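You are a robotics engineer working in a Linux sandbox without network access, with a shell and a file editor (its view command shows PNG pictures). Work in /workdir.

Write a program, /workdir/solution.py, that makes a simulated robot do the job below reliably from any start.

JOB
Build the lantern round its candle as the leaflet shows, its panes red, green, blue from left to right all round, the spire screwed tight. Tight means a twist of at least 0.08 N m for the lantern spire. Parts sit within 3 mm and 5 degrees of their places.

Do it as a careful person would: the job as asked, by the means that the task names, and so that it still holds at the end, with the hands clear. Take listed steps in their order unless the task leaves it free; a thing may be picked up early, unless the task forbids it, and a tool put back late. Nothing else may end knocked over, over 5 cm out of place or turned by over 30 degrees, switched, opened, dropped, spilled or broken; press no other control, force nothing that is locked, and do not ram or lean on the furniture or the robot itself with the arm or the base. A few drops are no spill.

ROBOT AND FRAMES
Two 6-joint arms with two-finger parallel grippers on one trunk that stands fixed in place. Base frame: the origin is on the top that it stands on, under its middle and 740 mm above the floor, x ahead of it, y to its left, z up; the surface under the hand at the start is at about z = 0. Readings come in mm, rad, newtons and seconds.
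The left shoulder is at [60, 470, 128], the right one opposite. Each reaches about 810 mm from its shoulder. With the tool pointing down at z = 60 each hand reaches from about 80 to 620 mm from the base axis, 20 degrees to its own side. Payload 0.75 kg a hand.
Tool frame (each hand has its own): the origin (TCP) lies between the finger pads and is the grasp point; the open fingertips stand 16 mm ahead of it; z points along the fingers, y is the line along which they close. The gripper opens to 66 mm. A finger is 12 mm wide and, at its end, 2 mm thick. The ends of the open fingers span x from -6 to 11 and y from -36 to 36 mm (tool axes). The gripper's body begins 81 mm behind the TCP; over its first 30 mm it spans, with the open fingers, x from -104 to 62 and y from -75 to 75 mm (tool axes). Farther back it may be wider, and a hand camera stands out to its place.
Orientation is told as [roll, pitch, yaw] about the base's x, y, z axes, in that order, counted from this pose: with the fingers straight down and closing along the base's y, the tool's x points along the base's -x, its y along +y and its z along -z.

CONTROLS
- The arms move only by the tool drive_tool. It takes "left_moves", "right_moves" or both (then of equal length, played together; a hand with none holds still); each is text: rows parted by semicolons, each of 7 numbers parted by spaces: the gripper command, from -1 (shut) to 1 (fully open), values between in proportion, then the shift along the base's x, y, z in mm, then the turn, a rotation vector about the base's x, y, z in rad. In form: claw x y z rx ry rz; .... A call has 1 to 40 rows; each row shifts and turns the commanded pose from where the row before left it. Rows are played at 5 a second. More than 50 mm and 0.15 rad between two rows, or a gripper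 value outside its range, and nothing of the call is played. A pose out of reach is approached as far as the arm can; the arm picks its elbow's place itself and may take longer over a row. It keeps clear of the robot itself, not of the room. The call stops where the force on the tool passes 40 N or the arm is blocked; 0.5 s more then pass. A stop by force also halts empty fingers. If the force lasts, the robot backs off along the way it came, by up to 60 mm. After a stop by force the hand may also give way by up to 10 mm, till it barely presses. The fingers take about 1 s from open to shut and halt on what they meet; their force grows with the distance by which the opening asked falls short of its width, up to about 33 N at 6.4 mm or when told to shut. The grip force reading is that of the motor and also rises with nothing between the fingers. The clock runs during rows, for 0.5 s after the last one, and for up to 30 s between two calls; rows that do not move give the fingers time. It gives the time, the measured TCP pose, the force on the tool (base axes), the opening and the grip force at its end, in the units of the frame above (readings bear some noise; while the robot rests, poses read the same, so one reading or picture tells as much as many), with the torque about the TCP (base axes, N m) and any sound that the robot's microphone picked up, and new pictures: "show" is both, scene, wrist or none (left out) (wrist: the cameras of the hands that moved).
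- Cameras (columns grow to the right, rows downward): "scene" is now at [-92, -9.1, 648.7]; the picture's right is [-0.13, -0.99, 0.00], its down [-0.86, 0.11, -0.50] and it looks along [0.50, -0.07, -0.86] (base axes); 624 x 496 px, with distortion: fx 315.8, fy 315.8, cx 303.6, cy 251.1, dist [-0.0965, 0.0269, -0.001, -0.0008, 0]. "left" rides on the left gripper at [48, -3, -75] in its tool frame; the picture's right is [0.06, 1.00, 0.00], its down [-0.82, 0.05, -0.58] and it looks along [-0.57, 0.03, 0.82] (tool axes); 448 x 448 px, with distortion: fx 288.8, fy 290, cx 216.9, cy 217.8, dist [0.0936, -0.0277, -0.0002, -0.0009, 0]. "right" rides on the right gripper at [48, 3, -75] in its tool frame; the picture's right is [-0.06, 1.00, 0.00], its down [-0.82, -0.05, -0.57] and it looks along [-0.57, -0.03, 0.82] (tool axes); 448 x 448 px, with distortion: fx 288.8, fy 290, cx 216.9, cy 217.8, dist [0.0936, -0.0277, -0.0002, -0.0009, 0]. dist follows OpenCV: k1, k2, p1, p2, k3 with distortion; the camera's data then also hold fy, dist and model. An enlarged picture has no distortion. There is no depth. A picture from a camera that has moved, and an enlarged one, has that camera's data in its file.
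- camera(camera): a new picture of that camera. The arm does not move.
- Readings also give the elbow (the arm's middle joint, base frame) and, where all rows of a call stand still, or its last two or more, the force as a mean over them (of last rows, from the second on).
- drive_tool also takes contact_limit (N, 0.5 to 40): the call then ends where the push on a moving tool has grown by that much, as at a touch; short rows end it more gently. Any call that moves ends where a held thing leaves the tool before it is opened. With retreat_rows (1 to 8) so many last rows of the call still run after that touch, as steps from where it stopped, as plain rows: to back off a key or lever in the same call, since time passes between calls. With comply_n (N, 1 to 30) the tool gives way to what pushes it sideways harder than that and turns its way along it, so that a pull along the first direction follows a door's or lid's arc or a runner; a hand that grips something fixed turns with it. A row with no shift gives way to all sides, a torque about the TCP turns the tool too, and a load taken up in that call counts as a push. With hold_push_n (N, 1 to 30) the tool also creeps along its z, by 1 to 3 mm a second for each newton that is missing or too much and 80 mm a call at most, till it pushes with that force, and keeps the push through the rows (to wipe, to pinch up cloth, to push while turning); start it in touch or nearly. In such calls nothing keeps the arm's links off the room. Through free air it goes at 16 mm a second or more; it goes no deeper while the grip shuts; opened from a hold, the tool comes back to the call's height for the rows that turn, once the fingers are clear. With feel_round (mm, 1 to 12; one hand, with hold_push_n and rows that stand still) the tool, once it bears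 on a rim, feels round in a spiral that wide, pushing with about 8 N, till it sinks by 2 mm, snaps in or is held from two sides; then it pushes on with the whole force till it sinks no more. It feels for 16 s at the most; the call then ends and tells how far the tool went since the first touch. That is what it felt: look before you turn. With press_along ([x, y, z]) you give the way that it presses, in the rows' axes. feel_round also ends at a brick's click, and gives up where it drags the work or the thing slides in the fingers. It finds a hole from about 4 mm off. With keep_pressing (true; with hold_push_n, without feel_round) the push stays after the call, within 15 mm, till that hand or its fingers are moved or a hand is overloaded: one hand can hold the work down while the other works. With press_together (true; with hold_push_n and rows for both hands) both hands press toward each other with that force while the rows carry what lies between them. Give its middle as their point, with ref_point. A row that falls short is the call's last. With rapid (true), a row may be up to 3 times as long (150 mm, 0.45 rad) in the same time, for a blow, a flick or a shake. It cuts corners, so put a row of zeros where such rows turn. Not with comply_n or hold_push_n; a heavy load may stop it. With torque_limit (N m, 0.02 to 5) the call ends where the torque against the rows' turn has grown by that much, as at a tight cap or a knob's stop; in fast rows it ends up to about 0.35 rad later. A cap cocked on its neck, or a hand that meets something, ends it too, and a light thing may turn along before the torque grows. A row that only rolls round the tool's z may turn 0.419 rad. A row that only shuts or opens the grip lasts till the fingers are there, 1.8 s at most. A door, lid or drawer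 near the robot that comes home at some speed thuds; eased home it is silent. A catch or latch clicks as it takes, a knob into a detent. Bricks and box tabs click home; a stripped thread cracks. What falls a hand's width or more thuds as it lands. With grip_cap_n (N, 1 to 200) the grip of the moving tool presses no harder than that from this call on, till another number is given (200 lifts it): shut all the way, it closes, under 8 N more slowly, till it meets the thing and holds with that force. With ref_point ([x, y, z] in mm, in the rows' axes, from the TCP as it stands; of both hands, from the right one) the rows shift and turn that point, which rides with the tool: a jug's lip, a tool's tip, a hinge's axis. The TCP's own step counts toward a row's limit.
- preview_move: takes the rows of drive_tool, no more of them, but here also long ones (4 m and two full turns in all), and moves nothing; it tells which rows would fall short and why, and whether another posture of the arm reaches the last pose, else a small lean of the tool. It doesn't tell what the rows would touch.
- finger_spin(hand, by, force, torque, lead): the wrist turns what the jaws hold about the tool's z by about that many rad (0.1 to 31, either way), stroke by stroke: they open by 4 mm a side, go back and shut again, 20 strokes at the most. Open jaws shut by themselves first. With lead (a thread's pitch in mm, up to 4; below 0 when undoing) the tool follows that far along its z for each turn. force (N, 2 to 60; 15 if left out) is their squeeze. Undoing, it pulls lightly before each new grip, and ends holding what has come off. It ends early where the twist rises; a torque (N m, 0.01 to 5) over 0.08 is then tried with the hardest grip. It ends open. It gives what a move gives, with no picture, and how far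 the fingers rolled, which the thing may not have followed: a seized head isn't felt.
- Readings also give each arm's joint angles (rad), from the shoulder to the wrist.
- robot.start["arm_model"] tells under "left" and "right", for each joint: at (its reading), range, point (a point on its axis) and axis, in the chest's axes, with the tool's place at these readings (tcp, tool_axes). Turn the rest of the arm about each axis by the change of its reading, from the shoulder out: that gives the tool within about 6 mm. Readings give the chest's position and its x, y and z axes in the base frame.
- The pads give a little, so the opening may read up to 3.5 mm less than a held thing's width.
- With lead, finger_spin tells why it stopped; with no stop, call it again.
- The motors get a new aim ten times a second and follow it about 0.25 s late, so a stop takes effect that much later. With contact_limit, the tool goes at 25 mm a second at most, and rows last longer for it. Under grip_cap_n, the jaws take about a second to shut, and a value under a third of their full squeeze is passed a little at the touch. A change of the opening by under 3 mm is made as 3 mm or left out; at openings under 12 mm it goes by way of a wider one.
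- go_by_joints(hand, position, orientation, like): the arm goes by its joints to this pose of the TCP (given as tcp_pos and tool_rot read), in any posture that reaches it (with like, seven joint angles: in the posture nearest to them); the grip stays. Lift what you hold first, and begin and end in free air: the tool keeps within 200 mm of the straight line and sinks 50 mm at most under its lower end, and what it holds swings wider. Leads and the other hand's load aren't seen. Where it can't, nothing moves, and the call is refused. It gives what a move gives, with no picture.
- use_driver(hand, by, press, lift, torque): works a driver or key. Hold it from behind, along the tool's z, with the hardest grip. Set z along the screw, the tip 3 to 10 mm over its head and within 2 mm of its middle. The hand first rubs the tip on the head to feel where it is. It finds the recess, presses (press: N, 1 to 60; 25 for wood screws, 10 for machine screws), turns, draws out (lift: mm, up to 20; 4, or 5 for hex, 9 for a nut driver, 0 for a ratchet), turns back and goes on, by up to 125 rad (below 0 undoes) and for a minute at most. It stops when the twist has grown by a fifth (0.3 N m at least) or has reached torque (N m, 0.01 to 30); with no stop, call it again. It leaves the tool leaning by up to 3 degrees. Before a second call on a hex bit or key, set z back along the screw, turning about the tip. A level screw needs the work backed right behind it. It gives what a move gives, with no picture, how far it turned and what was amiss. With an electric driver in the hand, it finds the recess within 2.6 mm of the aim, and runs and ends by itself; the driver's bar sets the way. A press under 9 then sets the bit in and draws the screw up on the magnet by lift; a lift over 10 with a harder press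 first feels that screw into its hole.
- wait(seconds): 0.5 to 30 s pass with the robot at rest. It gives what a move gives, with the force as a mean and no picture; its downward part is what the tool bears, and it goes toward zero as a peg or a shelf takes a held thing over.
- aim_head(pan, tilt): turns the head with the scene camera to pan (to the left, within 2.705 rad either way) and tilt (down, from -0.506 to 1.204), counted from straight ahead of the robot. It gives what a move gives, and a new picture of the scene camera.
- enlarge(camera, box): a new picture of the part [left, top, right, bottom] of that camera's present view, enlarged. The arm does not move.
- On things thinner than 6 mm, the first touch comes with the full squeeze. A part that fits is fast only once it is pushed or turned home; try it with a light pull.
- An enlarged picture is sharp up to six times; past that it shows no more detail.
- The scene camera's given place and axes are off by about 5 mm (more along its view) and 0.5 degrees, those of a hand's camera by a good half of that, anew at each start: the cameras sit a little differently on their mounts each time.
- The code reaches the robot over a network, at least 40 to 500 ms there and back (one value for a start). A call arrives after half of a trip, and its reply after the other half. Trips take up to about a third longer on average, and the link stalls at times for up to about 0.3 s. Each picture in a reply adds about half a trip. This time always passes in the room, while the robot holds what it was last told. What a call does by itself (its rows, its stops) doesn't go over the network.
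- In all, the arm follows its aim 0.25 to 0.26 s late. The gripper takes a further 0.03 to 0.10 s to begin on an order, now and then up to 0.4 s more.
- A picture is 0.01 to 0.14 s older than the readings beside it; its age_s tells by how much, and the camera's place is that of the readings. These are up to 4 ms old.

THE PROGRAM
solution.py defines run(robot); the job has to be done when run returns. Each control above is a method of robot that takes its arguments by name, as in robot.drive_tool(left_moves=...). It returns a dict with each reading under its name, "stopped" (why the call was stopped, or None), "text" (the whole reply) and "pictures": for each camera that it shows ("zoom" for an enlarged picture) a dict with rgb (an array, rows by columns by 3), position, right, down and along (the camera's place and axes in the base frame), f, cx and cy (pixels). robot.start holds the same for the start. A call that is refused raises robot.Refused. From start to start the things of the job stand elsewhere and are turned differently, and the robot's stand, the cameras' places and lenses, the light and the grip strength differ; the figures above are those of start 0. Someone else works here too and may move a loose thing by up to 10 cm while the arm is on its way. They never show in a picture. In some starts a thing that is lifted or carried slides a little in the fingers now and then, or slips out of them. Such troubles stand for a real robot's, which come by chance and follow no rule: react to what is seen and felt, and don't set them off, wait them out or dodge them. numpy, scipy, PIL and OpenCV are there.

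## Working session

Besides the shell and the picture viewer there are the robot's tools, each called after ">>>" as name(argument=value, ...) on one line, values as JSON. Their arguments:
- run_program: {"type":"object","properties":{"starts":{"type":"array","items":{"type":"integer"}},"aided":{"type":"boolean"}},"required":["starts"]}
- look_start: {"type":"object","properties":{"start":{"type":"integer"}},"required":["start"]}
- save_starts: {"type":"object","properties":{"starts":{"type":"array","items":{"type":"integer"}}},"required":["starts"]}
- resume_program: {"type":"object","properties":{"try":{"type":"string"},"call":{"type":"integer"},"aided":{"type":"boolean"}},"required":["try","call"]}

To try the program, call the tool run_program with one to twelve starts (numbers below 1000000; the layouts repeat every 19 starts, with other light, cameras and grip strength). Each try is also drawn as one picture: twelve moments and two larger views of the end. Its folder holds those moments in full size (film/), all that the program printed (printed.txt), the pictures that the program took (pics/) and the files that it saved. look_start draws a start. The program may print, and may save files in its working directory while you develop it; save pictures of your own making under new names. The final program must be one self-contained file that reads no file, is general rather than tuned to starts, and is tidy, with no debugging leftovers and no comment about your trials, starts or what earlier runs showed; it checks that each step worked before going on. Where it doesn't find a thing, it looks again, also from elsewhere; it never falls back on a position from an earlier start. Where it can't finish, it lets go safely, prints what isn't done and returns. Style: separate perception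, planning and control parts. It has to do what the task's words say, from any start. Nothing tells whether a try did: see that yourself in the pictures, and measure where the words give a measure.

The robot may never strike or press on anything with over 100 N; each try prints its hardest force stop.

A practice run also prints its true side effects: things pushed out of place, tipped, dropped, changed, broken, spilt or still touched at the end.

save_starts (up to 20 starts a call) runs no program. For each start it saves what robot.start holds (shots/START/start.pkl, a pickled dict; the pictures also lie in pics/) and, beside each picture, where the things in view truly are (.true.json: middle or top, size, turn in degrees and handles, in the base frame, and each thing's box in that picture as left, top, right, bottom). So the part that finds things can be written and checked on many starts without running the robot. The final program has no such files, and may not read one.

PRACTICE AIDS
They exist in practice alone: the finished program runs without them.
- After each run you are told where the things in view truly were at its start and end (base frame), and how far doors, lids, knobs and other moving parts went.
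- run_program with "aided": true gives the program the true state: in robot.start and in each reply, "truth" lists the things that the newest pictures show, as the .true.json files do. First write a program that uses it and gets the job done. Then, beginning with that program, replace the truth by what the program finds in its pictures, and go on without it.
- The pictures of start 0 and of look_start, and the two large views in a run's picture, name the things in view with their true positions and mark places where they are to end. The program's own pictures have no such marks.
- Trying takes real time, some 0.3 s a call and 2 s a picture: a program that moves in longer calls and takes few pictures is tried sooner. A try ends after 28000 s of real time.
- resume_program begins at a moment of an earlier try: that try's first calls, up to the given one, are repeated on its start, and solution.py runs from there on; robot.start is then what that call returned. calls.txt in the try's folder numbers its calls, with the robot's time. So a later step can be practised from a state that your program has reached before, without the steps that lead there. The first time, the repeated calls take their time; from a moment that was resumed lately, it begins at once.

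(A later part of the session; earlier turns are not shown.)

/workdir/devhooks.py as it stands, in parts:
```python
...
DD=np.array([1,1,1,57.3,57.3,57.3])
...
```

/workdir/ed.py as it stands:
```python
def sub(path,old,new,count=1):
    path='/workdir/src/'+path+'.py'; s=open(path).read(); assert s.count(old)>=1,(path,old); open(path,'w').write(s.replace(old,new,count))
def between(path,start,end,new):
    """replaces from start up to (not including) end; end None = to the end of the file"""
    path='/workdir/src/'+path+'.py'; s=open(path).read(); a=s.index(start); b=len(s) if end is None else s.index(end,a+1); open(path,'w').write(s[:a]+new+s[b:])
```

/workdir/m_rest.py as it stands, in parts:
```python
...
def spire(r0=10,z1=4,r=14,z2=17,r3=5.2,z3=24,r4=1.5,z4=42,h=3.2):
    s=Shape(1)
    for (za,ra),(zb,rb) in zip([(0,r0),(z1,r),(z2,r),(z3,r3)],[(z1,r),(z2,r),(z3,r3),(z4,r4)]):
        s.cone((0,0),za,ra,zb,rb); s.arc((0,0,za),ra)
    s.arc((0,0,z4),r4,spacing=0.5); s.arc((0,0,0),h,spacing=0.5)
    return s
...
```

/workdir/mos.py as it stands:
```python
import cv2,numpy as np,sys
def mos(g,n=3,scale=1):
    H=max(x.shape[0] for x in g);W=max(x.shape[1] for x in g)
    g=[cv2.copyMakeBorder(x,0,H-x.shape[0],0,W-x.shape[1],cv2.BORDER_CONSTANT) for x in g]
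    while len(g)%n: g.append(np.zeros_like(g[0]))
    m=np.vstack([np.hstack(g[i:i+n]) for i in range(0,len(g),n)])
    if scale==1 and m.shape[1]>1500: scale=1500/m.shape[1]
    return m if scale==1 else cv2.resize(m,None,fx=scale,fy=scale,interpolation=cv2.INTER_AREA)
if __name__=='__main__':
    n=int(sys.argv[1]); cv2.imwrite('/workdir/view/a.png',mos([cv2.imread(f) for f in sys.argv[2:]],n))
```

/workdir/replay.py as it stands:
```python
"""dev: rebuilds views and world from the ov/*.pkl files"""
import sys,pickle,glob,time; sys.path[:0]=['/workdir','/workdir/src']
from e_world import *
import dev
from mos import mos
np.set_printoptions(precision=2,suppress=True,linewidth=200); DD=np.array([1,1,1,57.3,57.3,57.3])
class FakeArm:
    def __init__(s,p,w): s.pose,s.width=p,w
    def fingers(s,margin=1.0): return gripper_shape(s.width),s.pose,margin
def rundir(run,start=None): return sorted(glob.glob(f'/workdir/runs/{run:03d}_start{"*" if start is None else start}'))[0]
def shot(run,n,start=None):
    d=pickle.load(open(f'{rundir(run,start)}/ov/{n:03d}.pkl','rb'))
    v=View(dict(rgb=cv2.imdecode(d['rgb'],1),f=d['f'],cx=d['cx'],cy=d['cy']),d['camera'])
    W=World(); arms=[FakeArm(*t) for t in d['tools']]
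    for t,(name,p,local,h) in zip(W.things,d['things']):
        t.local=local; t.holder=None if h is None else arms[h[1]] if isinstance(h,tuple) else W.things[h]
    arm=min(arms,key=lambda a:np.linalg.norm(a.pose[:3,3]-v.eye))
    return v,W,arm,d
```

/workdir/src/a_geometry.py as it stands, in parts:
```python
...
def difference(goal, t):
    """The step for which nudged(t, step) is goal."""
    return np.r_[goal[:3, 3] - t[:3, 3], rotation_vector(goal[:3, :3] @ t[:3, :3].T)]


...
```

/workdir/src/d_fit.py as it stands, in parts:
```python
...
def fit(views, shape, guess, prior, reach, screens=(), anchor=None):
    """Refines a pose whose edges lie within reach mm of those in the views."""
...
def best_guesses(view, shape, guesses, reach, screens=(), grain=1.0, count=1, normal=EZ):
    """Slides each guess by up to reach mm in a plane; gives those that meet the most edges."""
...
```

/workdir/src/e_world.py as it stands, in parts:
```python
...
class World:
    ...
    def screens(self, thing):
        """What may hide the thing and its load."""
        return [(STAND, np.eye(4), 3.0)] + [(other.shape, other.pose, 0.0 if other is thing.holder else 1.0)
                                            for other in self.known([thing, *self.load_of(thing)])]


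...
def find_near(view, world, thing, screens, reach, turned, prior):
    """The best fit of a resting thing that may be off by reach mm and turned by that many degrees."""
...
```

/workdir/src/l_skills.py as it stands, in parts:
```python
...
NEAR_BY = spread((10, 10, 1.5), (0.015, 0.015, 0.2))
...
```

>>> run_program(starts=[22,24,26])

```text
start 22: the program ran to its end; ended at 1079 s after 499 calls; force stops 0; side effects: none; picture: runs/032_start22/film.png
truly, at the start (base frame, mm): lantern foot middle [221.0, 96.0, 17.0], turned -167.0 degrees; candle stub middle [208.0, 435.0, 30.0], turned -115.0 degrees; lantern post middle [306.0, 379.0, 66.0], turned 19.0 degrees; lantern post middle [325.0, 322.0, 66.0], turned 19.0 degrees; lantern post middle [344.0, 266.0, 66.0], turned 19.0 degrees; lantern post middle [362.0, 398.0, 66.0], turned 19.0 degrees; lantern post middle [382.0, 342.0, 66.0], turned 19.0 degrees; lantern post middle [401.0, 285.0, 66.0], turned 19.0 degrees; red pane middle [180.0, -262.0, 57.0], turned -92.0 degrees; green pane middle [247.0, -346.0, 57.0], turned -92.0 degrees; blue pane middle [183.0, -180.0, 57.0], turned -92.0 degrees; red pane middle [253.0, -183.0, 57.0], turned -92.0 degrees; green pane middle [177.0, -344.0, 57.0], turned -92.0 degrees; blue pane middle [250.0, -264.0, 57.0], turned -92.0 degrees; lantern roof middle [397.0, -127.0, 40.0], turned 174.0 degrees; lantern spire middle [49.0, 143.0, 14.0], turned -161.0 degrees
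truly, at the end (base frame, mm): lantern foot middle [163.0, -14.0, 17.0], turned 159.0 degrees; candle stub middle [163.0, -14.0, 46.0], turned 179.0 degrees; lantern post middle [185.0, 42.0, 73.0], turned -52.0 degrees; lantern post middle [140.0, -69.0, 73.0], turned 8.0 degrees; lantern post middle [200.0, -60.0, 73.0], turned -51.0 degrees; lantern post middle [126.0, 33.0, 73.0], turned 8.0 degrees; lantern post middle [103.0, -22.0, 73.0], turned -52.0 degrees; lantern post middle [222.0, -5.0, 73.0], turned 8.0 degrees; red pane middle [122.0, -45.0, 80.0], turned -52.0 degrees; blue pane middle [115.0, 6.0, 80.0], turned 68.0 degrees; lantern roof middle [162.0, -14.0, 160.0], turned -143.0 degrees; lantern spire middle [162.0, -14.0, 212.0], turned 163.0 degrees; post block middle [353.0, 332.0, 13.0], turned -71.0 degrees; pane block middle [216.0, -263.0, 14.0], turned -92.0 degrees; leaflet middle [556.0, 241.0, 133.0], turned -88.0 degrees
Trouble: the candle is not where it was.
Trouble: the foot is not where it was.
Trouble: the spire is not where it was.
Trouble: the spire does not get tight.
Trouble: the spire does not get tight.
Trouble: the spire does not get tight.
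Trouble: the spire does not get tight.
Not done: screw the spire tight; centre the roof

start 24: the program ran to its end; ended at 734 s after 379 calls; force stops 0; side effects: none; picture: runs/032_start24/film.png
truly, at the start (base frame, mm): lantern foot middle [272.0, 50.0, 17.0], turned 9.0 degrees; candle stub middle [402.0, -4.0, 30.0], turned -45.0 degrees; lantern post middle [296.0, 358.0, 66.0], turned 6.0 degrees; lantern post middle [303.0, 299.0, 66.0], turned 6.0 degrees; lantern post middle [309.0, 239.0, 66.0], turned 6.0 degrees; lantern post middle [356.0, 365.0, 66.0], turned 6.0 degrees; lantern post middle [362.0, 305.0, 66.0], turned 6.0 degrees; lantern post middle [369.0, 246.0, 66.0], turned 6.0 degrees; red pane middle [146.0, -227.0, 57.0], turned -61.0 degrees; green pane middle [247.0, -266.0, 57.0], turned -61.0 degrees; blue pane middle [107.0, -156.0, 57.0], turned -61.0 degrees; red pane middle [168.0, -122.0, 57.0], turned -61.0 degrees; green pane middle [185.0, -299.0, 57.0], turned -61.0 degrees; blue pane middle [207.0, -194.0, 57.0], turned -61.0 degrees; lantern roof middle [479.0, -217.0, 40.0], turned 101.0 degrees; lantern spire middle [138.0, 255.0, 14.0], turned -140.0 degrees
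truly, at the end (base frame, mm): lantern foot middle [261.0, -26.0, 17.0], turned 15.0 degrees; candle stub middle [261.0, -26.0, 46.0], turned -26.0 degrees; lantern post middle [203.0, -9.0, 73.0], turned -75.0 degrees; lantern post middle [218.0, -68.0, 73.0], turned -16.0 degrees; lantern post middle [276.0, -83.0, 73.0], turned -75.0 degrees; lantern post middle [246.0, 32.0, 73.0], turned -16.0 degrees; lantern post middle [303.0, 16.0, 73.0], turned -76.0 degrees; lantern post middle [318.0, -42.0, 73.0], turned -16.0 degrees; red pane middle [211.0, -38.0, 80.0], turned -75.0 degrees; blue pane middle [225.0, 11.0, 80.0], turned -136.0 degrees; lantern roof middle [260.0, -26.0, 160.0], turned 12.0 degrees; lantern spire middle [260.0, -26.0, 213.0], turned 137.0 degrees; post block middle [333.0, 302.0, 13.0], turned -84.0 degrees; pane block middle [173.0, -213.0, 14.0], turned -62.0 degrees; leaflet middle [551.0, 248.0, 133.0], turned -88.0 degrees
Trouble: the spire is not where it was.
Trouble: the spire is not where it was.
Trouble: the spire is not where it was.
Trouble: the right arm has no grasp for the spire.
Trouble: the right arm has no grasp for the spire.
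Not done: screw the spire tight; centre the roof

start 26: the program ran to its end; ended at 927 s after 476 calls; force stops 0; side effects: none; picture: runs/032_start26/film.png
truly, at the start (base frame, mm): lantern foot middle [296.0, -1.0, 17.0], turned -69.0 degrees; candle stub middle [201.0, 381.0, 30.0], turned -44.0 degrees; lantern post middle [369.0, 388.0, 66.0], turned -3.0 degrees; lantern post middle [366.0, 328.0, 66.0], turned -3.0 degrees; lantern post middle [362.0, 268.0, 66.0], turned -3.0 degrees; lantern post middle [429.0, 384.0, 66.0], turned -3.0 degrees; lantern post middle [426.0, 324.0, 66.0], turned -3.0 degrees; lantern post middle [422.0, 264.0, 66.0], turned -3.0 degrees; red pane middle [196.0, -252.0, 57.0], turned -107.0 degrees; green pane middle [239.0, -351.0, 57.0], turned -107.0 degrees; blue pane middle [220.0, -174.0, 57.0], turned -107.0 degrees; red pane middle [287.0, -194.0, 57.0], turned -107.0 degrees; green pane middle [172.0, -331.0, 57.0], turned -107.0 degrees; blue pane middle [263.0, -273.0, 57.0], turned -107.0 degrees; lantern roof middle [531.0, -223.0, 40.0], turned -114.0 degrees; lantern spire middle [298.0, 151.0, 14.0], turned -109.0 degrees
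truly, at the end (base frame, mm): lantern foot middle [192.0, -29.0, 17.0], turned -87.0 degrees; lantern post middle [220.0, 25.0, 73.0], turned -58.0 degrees; lantern post middle [252.0, -26.0, 73.0], turned -118.0 degrees; lantern post middle [225.0, -79.0, 73.0], turned -178.0 degrees; lantern post middle [160.0, 22.0, 73.0], turned -118.0 degrees; lantern post middle [133.0, -32.0, 73.0], turned -57.0 degrees; lantern post middle [165.0, -82.0, 73.0], turned 3.0 degrees; red pane middle [149.0, -56.0, 80.0], turned -57.0 degrees; blue pane middle [147.0, -5.0, 80.0], turned -117.0 degrees; lantern roof middle [193.0, -28.0, 160.0], turned -90.0 degrees; lantern spire middle [193.0, -28.0, 212.0], turned 100.0 degrees; post block middle [396.0, 326.0, 13.0], turned -93.0 degrees; pane block middle [228.0, -262.0, 14.0], turned -107.0 degrees; leaflet middle [586.0, 241.0, 133.0], turned -92.0 degrees
Trouble: the right arm has no grasp for the spire.
Trouble: the right arm has no grasp for the spire.
Trouble: the spire does not get tight.
Trouble: the spire does not get tight.
Trouble: the spire does not get tight.
Not done: screw the spire tight; centre the roof
```

```bash
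cd /workdir && python3 lg.py 32
```

```text
##### 032_start22
0s c0 find the parts:
12s c13 bring the foot within reach of both hands: cal1.05
77s c31 set the candle in its cup: #14:candle 0.12 <<c33 TROUBLE the candle is not where it was>> #15:search candle 0 0.93 [0. p
119s c51 set post 1: p
148s c70 set post 2: p
177s c87 set post 3: p
203s c102 set post 4: p
230s c117 set post 5: p
257s c133 set post 6: p
285s c148 pane 1 (red): #51:calibration 0.57 cal3.56 <<c159 TROUBLE the foot is not where it was>> #55:search foot 0 0.90 [0.78 cal0.98 #60:pane rack 0.77[9, 0, 0, 0, 1, 1] p p
388s c190 pane 2 (green): p p #69:pane 0.59
422s c210 pane 3 (blue): #71:held pane 0.98[0, 0, -6, -1, 0, 0] p
454s c225 pane 4 (red): #76:held pane 0.94[2, -1, -7, 0, 0, 0] p
481s c240 pane 5 (green): p
510s c255 pane 6 (blue): p
540s c272 put the roof on: p
568s c288 screw the spire tight: #97:spire 0.08[1, -21, 0, 0, 0, 0] <<c303 TROUBLE the spire is not where it was>> #98:search spire 0 0.91 [0.7 p (lifted 2.22 risen 2.23) s3.81 s3.57 s3.11 s2.53 s2.12 s1.87 s0.99 <<c387 STOPPED finger_spin the twist at the wrist rose to the torque asked for>> (finger_spin the twist at the wrist rose to the torque asked for 2.46 3 None) <<c393 STOPPED finger_spin the twist at the wrist rose to the torque asked for>> (finger_spin the twist at the wrist rose to the torque asked for 0.23 2 None) <<c400 STOPPED finger_spin the twist at the wrist rose to the torque asked for>> (finger_spin the twist at the wrist rose to the torque asked for 0.00 2 None) <<c406 STOPPED finger_spin the twist at the wrist rose to the torque asked for>> (finger_spin the twist at the wrist rose to the torque asked for 0.70 2 None) <<c406 TROUBLE the spire does not get tight>> <<c417 STOPPED finger_spin the twist at the wrist rose to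 the torque asked for>> (finger_spin the twist at the wrist rose to the torque asked for 0.09 2 None) <<c424 STOPPED finger_spin the twist at the wrist rose to the torque asked for>> (finger_spin the twist at the wrist rose to the torque asked for 0.09 2 None) <<c431 STOPPED finger_spin the twist at the wrist rose to the torque asked for>> (finger_spin the twist at the wrist rose to the torque asked for 0.09 2 None) <<c438 STOPPED finger_spin the twist at the wrist rose to the torque asked for>> (finger_spin the twist at the wrist rose to the torque asked for 0.00 2 None) <<c438 TROUBLE the spire does not get tight>> <<c448 STOPPED finger_spin the twist at the wrist rose to the torque asked for>> (finger_spin the twist at the wrist rose to the torque asked for 0.10 2 None) <<c454 STOPPED finger_spin the twist at the wrist rose to the torque asked for>> (finger_spin the twist at the wrist rose to the torque asked for 0.09 2 None) <<c460 STOPPED finger_spin the twist at the wrist rose to the torque asked for>> (finger_spin the twist at the wrist rose to the torque asked for 0.09 2 None) <<c467 STOPPED finger_spin the twist at the wrist rose to the torque asked for>> (finger_spin the twist at the wrist rose to the torque asked for 0.82 2 None) <<c467 TROUBLE the spire does not get tight>> <<c478 STOPPED finger_spin the twist at the wrist rose to the torque asked for>> (finger_spin the twist at the wrist rose to the torque asked for 0.09 2 None) <<c484 STOPPED finger_spin the twist at the wrist rose to the torque asked for>> (finger_spin the twist at the wrist rose to the torque asked for 0.91 3 None) <<c490 STOPPED finger_spin the twist at the wrist rose to the torque asked for>> (finger_spin the twist at the wrist rose to the torque asked for 0.09 2 None) <<c497 STOPPED finger_spin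 the twist at the wrist rose to the torque asked for>> (finger_spin the twist at the wrist rose to the torque asked for 0.00 2 None) <<c497 TROUBLE the spire does not get tight>>
##### 032_start24
0s c0 find the parts:
12s c13 bring the foot within reach of both hands: cal0.64
78s c31 set the candle in its cup: cal1.08 p
140s c58 set post 1: p
171s c74 set post 2: p
205s c94 set post 3: p
237s c114 set post 4: p
267s c130 set post 5: p
300s c150 set post 6: p
333s c170 pane 1 (red): p p
370s c186 pane 2 (green): p p p
412s c208 pane 3 (blue): p p
443s c224 pane 4 (red): p
472s c240 pane 5 (green): p
501s c255 pane 6 (blue): p
537s c275 put the roof on: p
572s c294 screw the spire tight: p (lifted 1.86 risen 1.85) s4.08 s3.45 s3.02 s2.71 s2.45 #108:spire 0.52 <<c360 TROUBLE the spire is not where it was>> #109:search spire 0 0.48 [0.6 #110:search spire 0 0.45 [0.5 #111:search spire 1 0.53 [0.5 #112:search spire 2 0.38 [0.5 #113:search spire 0 0.45 [0.5 <<c369 TROUBLE the spire is not where it was>> #114:search spire 0 0.54 [0.6 #115:search spire 0 0.20 [0.5 #116:search spire 1 0.50 [0.5 #117:search spire 2 0.35 [0.5 #118:search spire 0 0.51 [0.3 <<c377 TROUBLE the spire is not where it was>> #119:search spire 0 0.64 [0.4 <<c379 TROUBLE the right arm has no grasp for the spire>> <<c379 TROUBLE the right arm has no grasp for the spire>>
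##### 032_start26
0s c0 find the parts:
11s c13 bring the foot within reach of both hands: cal0.91
77s c31 set the candle in its cup: cal0.66 p
133s c59 set post 1: p
160s c75 set post 2: p
185s c90 set post 3: p
211s c105 set post 4: p
237s c120 set post 5: p
263s c135 set post 6: p
291s c150 pane 1 (red): p p
322s c166 pane 2 (green): p p
352s c183 pane 3 (blue): p
382s c200 pane 4 (red): p
408s c215 pane 5 (green): p
438s c232 pane 6 (blue): p p
478s c256 put the roof on: p
505s c272 screw the spire tight: <<c285 TROUBLE the right arm has no grasp for the spire>> <<c297 TROUBLE the right arm has no grasp for the spire>> p (lifted 4.79 risen 4.76) s3.71 s3.29 s3.06 s2.47 s2.22 s1.60 s0.91 s0.84 <<c394 STOPPED finger_spin the twist at the wrist rose to the torque asked for>> (finger_spin the twist at the wrist rose to the torque asked for 0.14 2 None) <<c401 STOPPED finger_spin the twist at the wrist rose to the torque asked for>> (finger_spin the twist at the wrist rose to the torque asked for 0.40 2 None) <<c408 STOPPED finger_spin the twist at the wrist rose to the torque asked for>> (finger_spin the twist at the wrist rose to the torque asked for 0.24 2 None) <<c415 STOPPED finger_spin the twist at the wrist rose to the torque asked for>> (finger_spin the twist at the wrist rose to the torque asked for 0.31 2 None) <<c415 TROUBLE the spire does not get tight>> <<c425 STOPPED finger_spin the twist at the wrist rose to the torque asked for>> (finger_spin the twist at the wrist rose to the torque asked for 0.38 2 None) <<c432 STOPPED finger_spin the twist at the wrist rose to the torque asked for>> (finger_spin the twist at the wrist rose to the torque asked for 0.47 2 None) <<c439 STOPPED finger_spin the twist at the wrist rose to the torque asked for>> (finger_spin the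 twist at the wrist rose to the torque asked for 0.40 2 None) <<c445 STOPPED finger_spin the twist at the wrist rose to the torque asked for>> (finger_spin the twist at the wrist rose to the torque asked for 0.40 2 None) <<c445 TROUBLE the spire does not get tight>> <<c455 STOPPED finger_spin the twist at the wrist rose to the torque asked for>> (finger_spin the twist at the wrist rose to the torque asked for 0.14 2 None) <<c461 STOPPED finger_spin the twist at the wrist rose to the torque asked for>> (finger_spin the twist at the wrist rose to the torque asked for 0.14 2 None) <<c467 STOPPED finger_spin the twist at the wrist rose to the torque asked for>> (finger_spin the twist at the wrist rose to the torque asked for 0.14 2 None) <<c474 STOPPED finger_spin the twist at the wrist rose to the torque asked for>> (finger_spin the twist at the wrist rose to the torque asked for 0.52 2 None) <<c474 TROUBLE the spire does not get tight>>
```

```bash
cd /workdir
grep -n "" runs/032_start22/log.txt | sed -n '/c13 == bring/,/c45 /p' | cut -d: -f2- | cut -c1-150 | tail -14; echo; awk '/== slide in pane 1/,/c175/' runs/032_start22/log.txt | cut -c1-150 | head -22; echo; awk '/== screw/,/c330/' runs/032_start22/log.txt | cut -c1-150; echo; awk '/== screw/,/c320/' runs/032_start26/log.txt | cut -c1-150; grep -n "finger_spin" -A3 runs/032_start22/calls.txt | head -8 | cut -c1-300
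```

```text
  73.4 c28 dragged [ 9.63  4.65 -6.34  0.93 -0.25  0.86] [2.6 9.5 1. ] 30.00
  76.9 c31 [13] foot sup 0.92 n 422 [-4.73  2.7   0.5   0.08  0.17 -9.89]
  76.9 c31 CHECKPOINT 1 call 31
  76.9 c31 == set the candle in its cup
  84.0 c33 [14] candle sup 0.12 n 28 [ 0.25 -4.82 -0.38 -0.18  0.01  6.62]
  84.0 c33 TROUBLE the candle is not where it was
  87.9 c36 [15] search candle 0 0.93 [0.86 0.43 0.44 0.44 0.36] sup 0.93 n 212 
  87.9 c36 found candle [212.97 439.81  31.13] 0.30
  94.6 c38 [16] candle sup 0.97 n 219 [ 0.12 -4.39 -1.39 -0.12  0.22 -7.04]
  97.7 c39 at candle [ 0.29 -0.12 -0.43 -0.08 -0.35 -0.25] tilt 0.21
  99.3 c40 width 20.50
 108.1 c43 [17] held candle sup 0.96 n 172 [ 0.04  0.96  1.84  0.27 -0.12 -1.49]
 108.1 c44 [18] foot sup 0.93 n 443 [ 0.09 -0.04  0.15 -0.05 -0.13 -0.03]
 110.9 c45   over [ 0.31  0.36 26.15]

 285.2 c148 == slide in pane 1 (red)
 295.7 c152 [51] calibration sup 0.57 n 1168 
 300.8 c155 [52] calibration sup 0.88 n 2049 
 307.8 c157 [53] calibration sup 0.88 n 2055 
 316.8 c159 [54] calibration sup 0.86 n 1704 
 316.8 c159 calibrated right [  9.76   4.05 -21.79  39.07 -48.33  76.55] misfit 3.56
 316.8 c159 TROUBLE the foot is not where it was
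 326.3 c162 [55] search foot 0 0.90 [0.78 0.12] sup 0.90 n 2245 
 326.3 c162 found foot [167.26 -10.08  20.62] 0.47
 334.2 c165 [56] calibration sup 0.87 n 1749 
 339.1 c168 [57] calibration sup 0.87 n 2001 
 346.2 c170 [58] calibration sup 0.90 n 2131 
 355.1 c172 [59] calibration sup 0.86 n 1751 
 355.1 c172 calibrated right [ -3.64  -2.    -8.35  63.72 -64.84  16.06] misfit 0.98
 361.4 c174 [60] pane rack sup 0.77 n 620 [9.14 0.22 0.25 0.37 1.14 1.17]
 364.8 c175 at pane [ 1.18 -1.2  -1.29  0.12 -0.36 -0.24] tilt 8.51

 567.9 c288 == screw the spire tight
 573.0 c289 spots [array([335.,   0.])]
 577.5 c291 [94] spire sup 0.93 n 271 [ 1.71 -2.12  0.24 -0.29  0.88 -0.14]
 580.4 c292 at spire [ 0.47 -0.82  0.62  0.12  0.   -0.09] tilt 35.44
 581.6 c293 width 26.70
 600.6 c296 [95] held spire sup 0.89 n 191 [-0.02 -0.15  0.73 -0.81  0.44 -0.04]
 603.7 c297   down [ 0.8  -0.06  1.63 -0.54  0.05 -0.07] [2.  0.6 4.6]
 606.8 c300 [96] spire sup 0.84 n 241 [-0.   -0.14  1.36 -0.18 -0.1  -5.39]
 618.2 c303 [97] spire sup 0.08 n 16 [  0.8  -21.48   0.21  -0.22  -0.11  -0.03]
 618.2 c303 TROUBLE the spire is not where it was
 624.6 c306 [98] search spire 0 0.91 [0.79] sup 0.91 n 229 
 624.6 c306 found spire [350.95 -56.59  23.98] 0.23
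 631.3 c308 [99] spire sup 0.80 n 202 [ 1.62  3.84  0.59  0.02 -0.16  0.06]
 634.4 c309 at spire [ 1.14 -0.11  0.68 -0.17 -0.06 -0.18] tilt 0.27
 635.6 c310 width 26.70
 643.8 c313 [100] held spire sup 0.96 n 173 [-0.02 -0.13  0.36 -0.11  0.39 -2.74]
 643.8 c314 [101] roof sup 0.87 n 373 [-0.79 -0.43 -0.13  0.24  0.16  0.24]
 647.0 c315   over [-1.21 -0.04 17.09]
 648.2 c316   over [-1.22  0.01 16.19]
 649.4 c317   over [-1.45  0.2  14.69]
 650.7 c318   over [-1.15 -0.29 16.21]
 651.9 c319   over [-1.35 -0.25 15.17]
 653.1 c320   over [-1.2  -0.36 13.75]
 655.0 c321   lower 2.00 [-1.29 -0.17  4.36] [2.9 8.5 2.1]
 655.0 c322 [102] roof sup 0.93 n 249 [-0.18 -1.1   0.05  0.04  0.37 -0.1 ]
 659.1 c326 [103] roof sup 0.92 n 249 [ 1.44 -3.56  2.28 -1.4   0.43  0.04]
 659.1 c326   lifted 2.22 risen 2.23
 667.1 c331 [104] roof sup 0.76 n 374 [ 0.04 -0.44 -0.29  0.03 -0.01 -2.88]
 667.1 c332 [105] spire sup 0.85 n 203 [ 0.48  2.12 -0.73 -0.16  0.39  3.  ]
 667.1 c332   regrip [ 0.45 -1.75  1.1   0.41 -0.28  0.  ] spire [-0.08 -0.07  3.81]
 672.1 c334   stroke 3.81 27.80 [0.01 0.04 0.02]
 675.7 c337 [106] roof sup 0.91 n 557 [ 0.32  0.72 -0.19 -0.03  0.16 -0.09]
 675.7 c338 [107] spire sup 0.85 n 204 [ 0.1   0.01 -0.25  0.07 -0.03  3.87]
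 675.7 c338   regrip [-0.76 -2.52  2.82  0.47 -0.49 -0.  ] spire [-0.03 -0.16  3.57]
 681.8 c341   stroke 3.57 28.60 [-0.05  0.12  0.02]
 685.3 c344 [108] roof sup 0.88 n 515 [-0.19 -0.19  0.14  0.05 -0.   -0.36]
 685.3 c345 [109] spire sup 0.82 n 195 [-0.11  0.02 -0.46 -0.04 -0.05  4.81]
 685.3 c345   regrip [ 2.06  0.22 -0.79 -0.43 -0.25  0.  ] spire [-0.06 -0.06  3.11]
 691.4 c348   stroke 3.11 27.00 [-0.11  0.05  0.02]
 694.9 c351 [110] roof sup 0.88 n 522 [ 0.24 -0.03  0.   -0.08  0.03 -0.46]
 694.9 c352 [111] spire sup 0.85 n 205 [-0.09 -0.05 -0.58 -0.01 -0.1   2.69]
 694.9 c352   regrip [-0.19 -1.17  3.26  0.01 -0.6   0.  ] spire [-0.14  0.01  2.53]
 701.2 c355   stroke 2.53 27.00 [-0.16  0.1   0.02]
 704.6 c358 [112] roof sup 0.89 n 500 [ 0.17  0.41  0.54  0.05 -0.06 -0.2 ]
 704.6 c359 [113] spire sup 0.83 n 198 [ 0.07  0.05 -0.42  0.06 -0.01 -3.15]
 704.6 c359   regrip [ 2.16 -0.67 -5.47 -1.06 -0.51 -0.  ] spire [-0.07 -0.04  2.12]
 710.7 c362   stroke 2.12 27.30 [-0.28  0.03  0.02]
 714.2 c365 [114] roof sup 0.90 n 541 [-0.01  0.1  -0.34 -0.07  0.12  0.68]
 714.2 c366 [115] spire sup 0.84 n 201 [-0.01  0.01 -0.25  0.    0.02  2.41]
 714.2 c366   regrip [ 0.92 -0.58  5.79  0.38 -0.87 -0.  ] spire [-0.06 -0.02  1.87]
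 720.3 c369   stroke 1.87 28.10 [-0.12  0.01  0.  ]
 723.8 c372 [116] roof sup 0.87 n 474 [-0.22 -0.32 -0.12  0.04 -0.13  0.01]
 723.8 c373 [117] spire sup 0.85 n 203 [ 0.13  0.01 -0.87 -0.07 -0.08 -0.53]
 723.8 c373   regrip [ 3.2   0.23 -5.01 -1.34 -0.87 -0.  ] spire [-0.01 -0.14  0.99]
 729.9 c376   stroke 0.99 28.10 [-0.21  0.02  0.01]
 733.3 c379 [118] roof sup 0.91 n 549 [-0.09  0.05  0.34 -0.07  0.01 -0.35]
 733.3 c380 [119] spire sup 0.82 n 196 [-0.24  0.03 -0.26  0.01  0.04 -1.49]
 733.3 c380   regrip [ 2.11 -1.8   3.39 -0.14 -1.32 -0.  ] spire [-0.07  0.09  0.74]
 737.1 c384 [120] roof sup 0.93 n 559 [-0.16 -0.22 -0.39 -0.03  0.07  0.26]
 737.1 c385 [121] spire sup 0.80 n 193 [-0.06  0.   -0.25 -0.02 -0.07 -0.97]
 737.1 c385   regrip [ 2.02 -0.53 -0.75 -0.7  -1.39  0.  ] spire [-0.1   0.14  0.49]
 738.9 c387 STOPPED finger_spin the twist at the wrist rose to the torque asked for
 763.3 c387 finger_spin the twist at the wrist rose to the torque asked for 2.46 3 None
 767.2 c391 [122] roof sup 0.92 n 553 [-0.27  0.72 -0.12  0.06  0.    0.15]
 767.2 c392 [123] spire sup 0.81 n 194 [ 0.09 -0.02  0.03  0.07  0.12  3.43]
 767.2 c392   regrip [-0.12  0.17  0.36  0.38 -1.99  0.  ] spire [-0.08  0.05  0.52]
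 767.2 c393 STOPPED finger_spin the twist at the wrist rose to the torque asked for
 781.8 c393 finger_spin the twist at the wrist rose to the torque asked for 0.23 2 None
 785.0 c397 [124] roof sup 0.92 n 545 [-0.15 -0.24 -0.06 -0.08 -0.15 -0.18]
 785.0 c398 [125] spire sup 0.79 n 191 [ 0.14 -0.09 -0.01  0.03  0.04  3.64]
 785.0 c398   regrip [-0.1  -0.15  1.15  0.25 -2.22  0.  ] spire [-0.11 -0.12  0.51]
 787.1 c400 STOPPED finger_spin the twist at the wrist rose to the torque asked for
 800.7 c400 finger_spin the twist at the wrist rose to the torque asked for 0.00 2 None
 803.2 c404 [126] roof sup 0.92 n 545 [-0.02 -0.1   0.05  0.04 -0.03  1.74]
 803.2 c405 [127] spire sup 0.86 n 206 [ 0.01 -0.03 -0.15 -0.01  0.22  2.68]
 803.2 c405   regrip [-1.65  0.99  0.21 -0.47  0.11  0.  ] spire [-0.14 -0.14  0.36]
 803.2 c406 STOPPED finger_spin the twist at the wrist rose to the torque asked for
 820.4 c406 finger_spin the twist at the wrist rose to the torque asked for 0.70 2 None
 820.4 c406 TROUBLE the spire does not get tight
 823.3 c410 [128] roof sup 0.92 n 533 [ 0.56 -0.1   0.22 -0.   -0.09 -2.31]
 823.3 c411 [129] spire sup 0.82 n 195 [ 0.08  0.08  0.18  0.09 -0.09 -4.09]
 823.3 c411   regrip [-3.13  0.71  2.52 -0.42  0.1   0.  ] spire [-0.03 -0.18  0.54]
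 826.9 c415 [130] roof sup 0.93 n 536 [-0.13 -0.01 -0.22  0.01  0.04  0.12]
 826.9 c416 [131] spire sup 0.84 n 202 [-0.1  -0.   -0.17 -0.13  0.04  2.73]
 826.9 c416   regrip [-0.73 -0.34  0.88 -0.14  0.09 -0.  ] spire [-0.07 -0.09  0.37]
 826.9 c417 STOPPED finger_spin the twist at the wrist rose to the torque asked for
 853.5 c417 finger_spin the twist at the wrist rose to the torque asked for 0.09 2 None
 856.4 c421 [132] roof sup 0.93 n 515 [-0.42 -1.16 -0.02  0.01  0.02  1.39]
 856.4 c422 [133] spire sup 0.83 n 195 [ 0.03 -0.16  0.12  0.06 -0.01  2.65]
 856.4 c422   regrip [ -2.01   0.65 -15.4   -0.37  -0.06   0.  ] spire [-0.21 -0.18  0.49]
 858.7 c424 STOPPED finger_spin the twist at the wrist rose to the torque asked for
 872.3 c424 finger_spin the twist at the wrist rose to the torque asked for 0.09 2 None
 875.5 c428 [134] roof sup 0.91 n 529 [-0.11  0.02  0.33  0.06  0.08  0.56]
 875.5 c429 [135] spire sup 0.81 n 192 [-0.05  0.07 -0.11  0.12 -0.07  3.78]
 875.5 c429   regrip [-1.77 -0.08  2.7  -0.02  0.03  0.  ] spire [-0.16 -0.1   0.38]
 877.3 c431 STOPPED finger_spin the twist at the wrist rose to the torque asked for
 890.4 c431 finger_spin the twist at the wrist rose to the torque asked for 0.09 2 None
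 893.4 c435 [136] roof sup 0.91 n 531 [ 0.26  0.67  0.   -0.12 -0.08 -1.02]
 893.4 c436 [137] spire sup 0.80 n 193 [-0.03 -0.   -0.11 -0.03 -0.08  2.87]
 893.4 c436   regrip [-1.14 -1.46  2.03 -0.13 -0.29  0.  ] spire [-0.18 -0.07  0.26]
 895.2 c438 STOPPED finger_spin the twist at the wrist rose to the torque asked for
 908.6 c438 finger_spin the twist at the wrist rose to the torque asked for 0.00 2 None
 908.6 c438 TROUBLE the spire does not get tight
 911.1 c442 [138] roof sup 0.93 n 553 [-0.94  0.28 -0.29 -0.08 -0.05  0.51]
 911.1 c443 [139] spire sup 0.86 n 206 [-0.11  0.05 -0.15 -0.1   0.08 -0.87]
 911.1 c443   regrip [ 0.58 -0.13  0.27 -0.12 -0.3  -0.  ] spire [-0.17  0.05  0.12]
 913.3 c446 [140] roof sup 0.91 n 548 [-0.03  0.1   0.08  0.08 -0.02  0.08]
 913.3 c447 [141] spire sup 0.86 n 205 [ 0.09  0.    0.18  0.02 -0.03  3.11]
 913.3 c447   regrip [-0.07 -0.09  0.13 -0.06 -0.24  0.  ] spire [-0.14 -0.03  0.29]
 913.3 c448 STOPPED finger_spin the twist at the wrist rose to the torque asked for
 928.1 c448 finger_spin the twist at the wrist rose to the torque asked for 0.10 2 None
 930.6 c452 [142] roof sup 0.92 n 545 [ 1.49 -0.08 -0.14 -0.    0.1  -0.43]
 930.6 c453 [143] spire sup 0.81 n 194 [ 0.01  0.01  0.02  0.06 -0.1  -2.59]
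 930.6 c453   regrip [-1.16 -1.72  1.1  -0.47 -0.42 -0.  ] spire [-0.12 -0.03  0.32]
 930.6 c454 STOPPED finger_spin the twist at the wrist rose to the torque asked for
 945.0 c454 finger_spin the twist at the wrist rose to the torque asked for 0.09 2 None
 947.5 c458 [144] roof sup 0.93 n 548 [-1.13  0.02  0.22  0.1   0.    0.07]
 947.5 c459 [145] spire sup 0.83 n 197 [ 0.03 -0.06  0.06 -0.03  0.08  1.59]
 947.5 c459   regrip [-0.31 -1.05  1.55 -0.27 -0.55 -0.  ] spire [-0.17 -0.08  0.38]
 947.5 c460 STOPPED finger_spin the twist at the wrist rose to the torque asked for
 961.9 c460 finger_spin the twist at the wrist rose to the torque asked for 0.09 2 None
 964.9 c464 [146] roof sup 0.90 n 539 [-0.29 -0.35 -0.12 -0.05 -0.02  1.29]
 964.9 c465 [147] spire sup 0.82 n 197 [ 0.01 -0.01 -0.03  0.08 -0.02 -3.02]
 964.9 c465   regrip [-0.39 -0.58  4.72 -0.22 -0.57 -0.  ] spire [-0.18 -0.09  0.35]
 966.8 c467 STOPPED finger_spin the twist at the wrist rose to the torque asked for
 982.7 c467 finger_spin the twist at the wrist rose to the torque asked for 0.82 2 None
 982.7 c467 TROUBLE the spire does not get tight
 986.1 c471 [148] roof sup 0.93 n 537 [ 0.92  0.32 -0.03 -0.04 -0.01 -2.47]
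 986.1 c472 [149] spire sup 0.83 n 198 [ 0.03 -0.02  0.12  0.01  0.07  3.4 ]
 986.1 c472   regrip [-1.65 -0.98  0.53 -0.1  -0.17 -0.  ] spire [-0.18 -0.13  0.47]
 988.3 c475 [150] roof sup 0.92 n 533 [-0.03  0.01  0.04 -0.04  0.01  0.28]
 988.3 c476 [151] spire sup 0.86 n 206 [-0.   -0.02 -0.03 -0.04  0.03 -3.05]
 988.3 c476   regrip [-1.94 -0.85  0.83 -0.09 -0.1  -0.  ] spire [-0.2  -0.13  0.44]
 990.1 c478 STOPPED finger_spin the twist at the wrist rose to the torque asked for
1003.6 c478 finger_spin the twist at the wrist rose to the torque asked for 0.09 2 None
1006.2 c482 [152] roof sup 0.92 n 546 [-0.32  0.2   0.    0.08 -0.04  0.31]
1006.2 c483 [153] spire sup 0.85 n 205 [-0.06  0.03 -0.13 -0.08 -0.05 -2.72]
1006.2 c483   regrip [ 0.29 -0.54  0.41 -0.06  0.1  -0.  ] spire [-0.21 -0.06  0.31]
1006.2 c484 STOPPED finger_spin the twist at the wrist rose to the torque asked for
1037.7 c484 finger_spin the twist at the wrist rose to the torque asked for 0.91 3 None
1040.3 c488 [154] roof sup 0.92 n 532 [ 0.3  -1.08 -0.15 -0.03 -0.03  0.87]
1040.3 c489 [155] spire sup 0.87 n 206 [0.08 0.01 0.19 0.07 0.06 3.18]
1040.3 c489   regrip [-1.08 -0.06 -0.28 -0.44 -0.75  0.  ] spire [-0.16 -0.14  0.5 ]
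1040.3 c490 STOPPED finger_spin the twist at the wrist rose to the torque asked for
1054.3 c490 finger_spin the twist at the wrist rose to the torque asked for 0.09 2 None
1057.3 c494 [156] roof sup 0.91 n 536 [-0.48  0.73  0.35 -0.04  0.03  0.15]
1057.3 c495 [157] spire sup 0.81 n 194 [-0.05  0.03 -0.27  0.02 -0.14  2.1 ]
1057.3 c495   regrip [-1.36 -1.22  2.24 -0.45 -0.73 -0.  ] spire [-0.15 -0.08  0.23]
1059.2 c497 STOPPED finger_spin the twist at the wrist rose to the torque asked for
1072.5 c497 finger_spin the twist at the wrist rose to the torque asked for 0.00 2 None
1072.5 c497 TROUBLE the spire does not get tight

 504.9 c272 == screw the spire tight
 509.6 c273 spots [array([95., 90.]), array([335.,  30.]), array([350., -15.])]
 516.1 c275 [89] spire sup 0.96 n 235 [-1.79  3.3   0.24 -0.18  0.06  1.61]
 519.4 c276 at spire [-0.74  1.09 -0.41 -0.28  0.16 -0.16] tilt 42.27
 520.6 c277 width 26.60
 529.6 c280 [90] held spire sup 0.92 n 189 [ 0.24  0.61  0.4  -0.34  0.34  0.16]
 532.5 c281   down [ 0.04  0.82  0.11 -0.23  0.16  0.12] [1.9 0.3 5.9]
 535.2 c284 [91] spire sup 0.92 n 231 [ 0.11 -0.32  0.4   0.01  0.16  0.2 ]
 539.5 c285 TROUBLE the right arm has no grasp for the spire
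 539.5 c285 spots [array([335.,  30.]), array([95., 90.]), array([350., -15.])]
 544.8 c287 [92] spire sup 0.90 n 223 [-1.51 -1.29  0.53 -0.45 -0.16 -4.1 ]
 548.8 c288 at spire [-0.79  0.22  0.18  0.08  0.33  0.02] tilt 0.49
 549.8 c289 width 27.30
 553.1 c292 [93] held spire sup 0.98 n 197 [ 0.04  0.06 -0.68 -0.03 -0.06 -0.52]
 556.0 c293   down [-0.06  0.51 -0.04 -0.05  0.13  0.08] [-3.7  6.4  3.8]
 559.2 c296 [94] spire sup 0.80 n 200 [-0.08 -0.66  0.37 -0.42  0.03  3.01]
 564.1 c297 TROUBLE the right arm has no grasp for the spire
 564.1 c297 spots [array([335.,  30.]), array([95., 90.]), array([350., -15.])]
 569.4 c299 [95] spire sup 0.89 n 223 [ 0.06 -0.31  0.34 -0.06 -0.03 -3.69]
 572.3 c300 at spire [-0.15  0.34 -0.29  0.24 -0.11 -0.17] tilt 0.26
 573.4 c301 width 26.90
 576.4 c304 [96] held spire sup 0.91 n 179 [ 0.15 -0.19  0.82 -0.23  0.01 -3.59]
 579.4 c305   down [-1.79 -0.26 -0.32 -0.06  0.13 -0.3 ] [ 0.4 -0.5  8.7]
 582.5 c308 [97] spire sup 0.76 n 189 [-0.06 -0.72 -0.11 -0.38 -0.03 -2.82]
 593.6 c311 [98] spire sup 0.92 n 229 [ 1.61 -0.81  0.93  0.51  0.14  3.33]
 596.6 c312 at spire [ 0.09 -0.34 -0.21 -0.17  0.15  0.03] tilt 0.26
 597.7 c313 width 26.90
 604.0 c316 [99] held spire sup 0.98 n 188 [ 0.45 -0.19  0.85  0.   -0.07 -0.17]
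 604.0 c317 [100] roof sup 0.88 n 363 [-0.15  1.52  0.28  0.43 -0.18  0.19]
 606.8 c318   over [-1.35  0.08 18.66]
 608.0 c319   over [-1.08  0.55 17.96]
 609.2 c320   over [-0.76  0.41 14.86]
387:387 763.3 s finger_spin
388-388 764.4 s go_by_joints
389-389 765.6 s drive_tool
390-390 767.2 s drive_tool
--
393:393 781.8 s finger_spin
394-394 782.6 s go_by_joints
395-395 784.0 s drive_tool
```

```bash
cd /workdir && awk '/lifted/,/c360/' runs/032_start24/log.txt | cut -c1-170 | tail -24; python3 - <<'E'
import cv2
from mos import mos
f=lambda s,n:cv2.imread(f'/workdir/runs/032_start{s}/ov/{n:03d}.jpg')
cv2.imwrite('/workdir/view/a.png',mos([f(22,14),f(22,51),f(22,97),f(22,69),f(24,106),f(24,107),f(24,108),f(24,109)],4))
E
```

```text
 637.6 c322   lifted 1.86 risen 1.85
 645.9 c327 [97] roof sup 0.75 n 357 [-0.66  0.33  0.02 -0.03  0.01  0.09]
 645.9 c328 [98] spire sup 0.88 n 211 [ 1.91  0.01 -0.58 -0.5   0.59  3.43]
 645.9 c328   regrip [-1.51 -0.58  2.34  0.56 -0.37 -0.  ] spire [0.11 0.2  4.08]
 652.5 c331   stroke 4.08 28.40 [-0.02 -0.03  0.04]
 656.2 c334 [99] roof sup 0.89 n 506 [ 0.05  0.63 -0.16  0.08 -0.09 -0.78]
 656.2 c335 [100] spire sup 0.84 n 202 [-0.2   0.01 -0.63 -0.14 -0.13 -1.79]
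 656.2 c335   regrip [ 0.99  0.69  0.82 -0.15 -0.11 -0.  ] spire [0.06 0.01 3.45]
 661.3 c337   stroke 3.45 27.40 [-0.03  0.06  0.  ]
 665.1 c340 [101] roof sup 0.87 n 487 [-0.04  0.39 -0.01 -0.06  0.23 -0.53]
 665.1 c341 [102] spire sup 0.87 n 209 [ 0.01  0.03 -0.43  0.03 -0.11 -1.52]
 665.1 c341   regrip [ 1.28  0.87 -0.2  -0.28 -0.24  0.  ] spire [0.04 0.02 3.02]
 670.5 c343   stroke 3.02 27.00 [-0.13  0.1   0.07]
 674.1 c346 [103] roof sup 0.88 n 498 [ 0.19 -0.15  0.23 -0.04 -0.06 -0.57]
 674.1 c347 [104] spire sup 0.85 n 204 [-0.02 -0.02 -0.31 -0.    0.1   2.29]
 674.1 c347   regrip [ 1.28  0.99  0.23 -0.53 -0.36 -0.  ] spire [ 0.05 -0.    2.71]
 679.4 c349   stroke 2.71 28.10 [-0.18  0.02  0.  ]
 683.2 c352 [105] roof sup 0.87 n 474 [ 0.09 -0.17  0.35 -0.06  0.04  0.19]
 683.2 c353 [106] spire sup 0.86 n 204 [ 0.01 -0.04 -0.26  0.04 -0.   -4.91]
 683.2 c353   regrip [ 1.13  2.01 -1.82 -0.72 -0.46 -0.  ] spire [0.1  0.   2.45]
 689.9 c356   stroke 2.45 28.40 [-0.09  0.04  0.03]
 693.5 c359 [107] roof sup 0.84 n 468 [-0.22 -0.25 -0.58  0.18 -0.07  0.53]
 693.5 c360 [108] spire sup 0.52 n 125 [ 0.17  0.12 -0.85 -0.02 -0.27  3.78]
```

View /workdir/view/a.png

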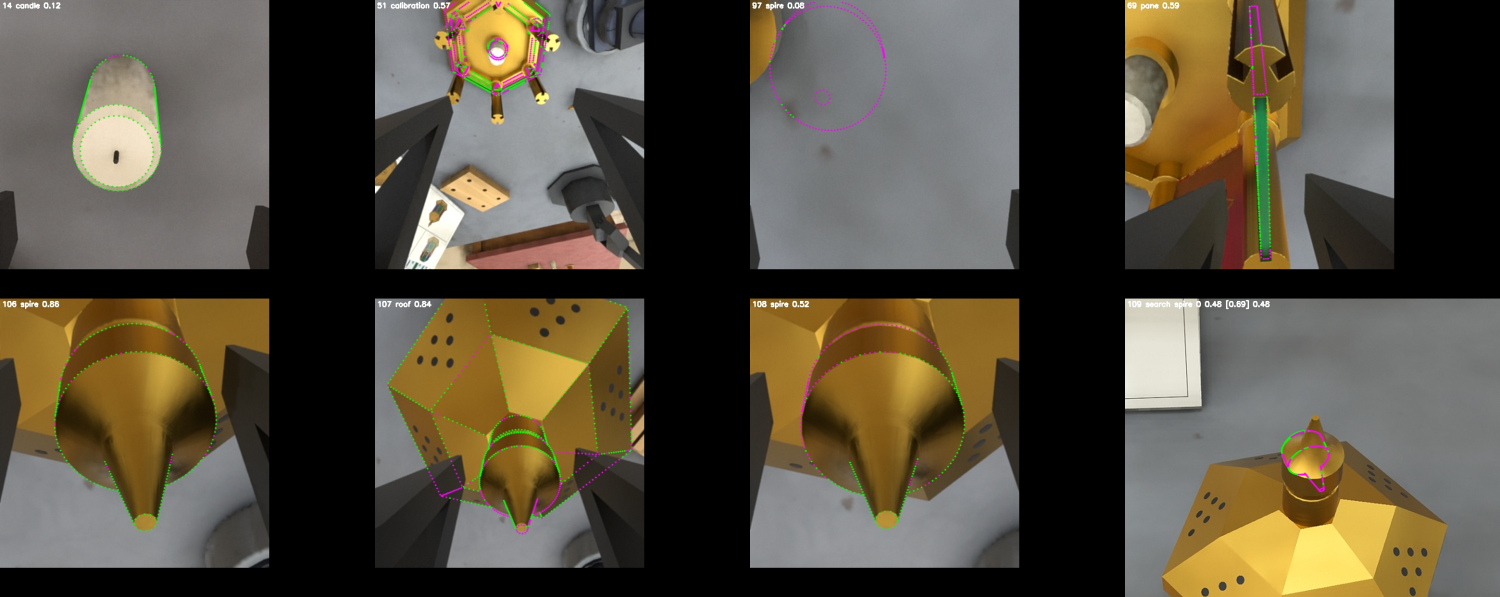

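```bash
cd /workdir && cat > t24.py <<'E'
"""re-runs all logged hand-camera sightings of resting things with the current code"""
from replay import *
import re
from l_skills import NEAR_BY
def sightings(run,st):
    for f in sorted(glob.glob(rundir(run,st)+'/ov/*.pkl')):
        n=int(f[-7:-4]); v,W,arm,d=shot(run,n,st)
        if d['before'] is None or d['tag'].startswith('held'): continue
        t=min((t for t in W.things if t.name==d['tag'] and t.known),key=lambda t:np.abs(t.pose-d['before']).sum())
        yield n,v,W,arm,d,t
if __name__=='__main__':
  for a in sys.argv[1:]:
    run,st=map(int,a.split(':')); S={}
    for n,v,W,arm,d,t in sightings(run,st):
        if t.name=='spire' and n>125: continue
        t0=time.time(); f=find_near(v,W,t,[arm.fingers()],20 if t.holder is None else 6,0,NEAR_BY)
        S.setdefault(t.name,[]).append((round(f.support,2),n,round(time.time()-t0,1),np.abs(difference(f.pose,d['found'])[:3]).max().round(1).item()))
    for k,v in S.items(): print(a,k,len(v),'median %.2f'%np.median([x[0] for x in v]),'t %.1f'%np.mean([x[2] for x in v]),'worst',[(float(x[0]),x[1]) for x in sorted(v)[:3]],'moved',max((x[3],x[1]) for x in v))
E
cat > t25.py <<'E'
from t24 import *
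import d_fit
for st,N in ((22,14),(24,108)):
    v,W,arm,d=shot(32,N,st); t=[t for t in W.things if t.name==d['tag']][0]; scr=[arm.fingers(),*W.screens(t)]
    g=best_guesses(v,t.shape,[t.pose],20 if N==14 else 5,scr,0.5)[0]; print('guess',difference(g,t.pose)*DD,'scale',v.f/np.linalg.norm(t.middle-v.eye))
    p=g
    for r in (2.6,.75,.75,.75):
        f=fit([v],t.shape,p,NEAR_BY,r,scr,anchor=g); p=f.pose; print(r,'%.2f'%f.support,difference(p,t.pose)*DD)
E
python3 t25.py
```

```text
guess [-0.16 -4.52  0.    0.    0.    0.  ] scale 5.3771668011990945
2.6 0.91 [ 0.52 -4.84 -1.2  -0.16  0.    0.64]
0.75 0.12 [ 0.25 -4.82 -0.38 -0.18  0.01  6.62]
0.75 0.08 [ 0.16 -4.89 -0.05 -0.2  -0.    3.22]
0.75 0.96 [ 0.37 -4.85 -0.63 -0.16 -0.07 -9.35]
guess [ 0.42 -0.27  0.   -0.    0.   -0.  ] scale 10.090128610893325
2.6 0.90 [ 0.1   0.01 -0.53  0.03  0.1  -1.95]
0.75 0.91 [ 0.1   0.01 -0.53  0.02  0.1  -2.44]
0.75 0.93 [ 0.11  0.01 -0.5   0.03  0.11 -3.01]
0.75 0.91 [ 0.11  0.01 -0.52  0.03  0.1  -3.51]
```

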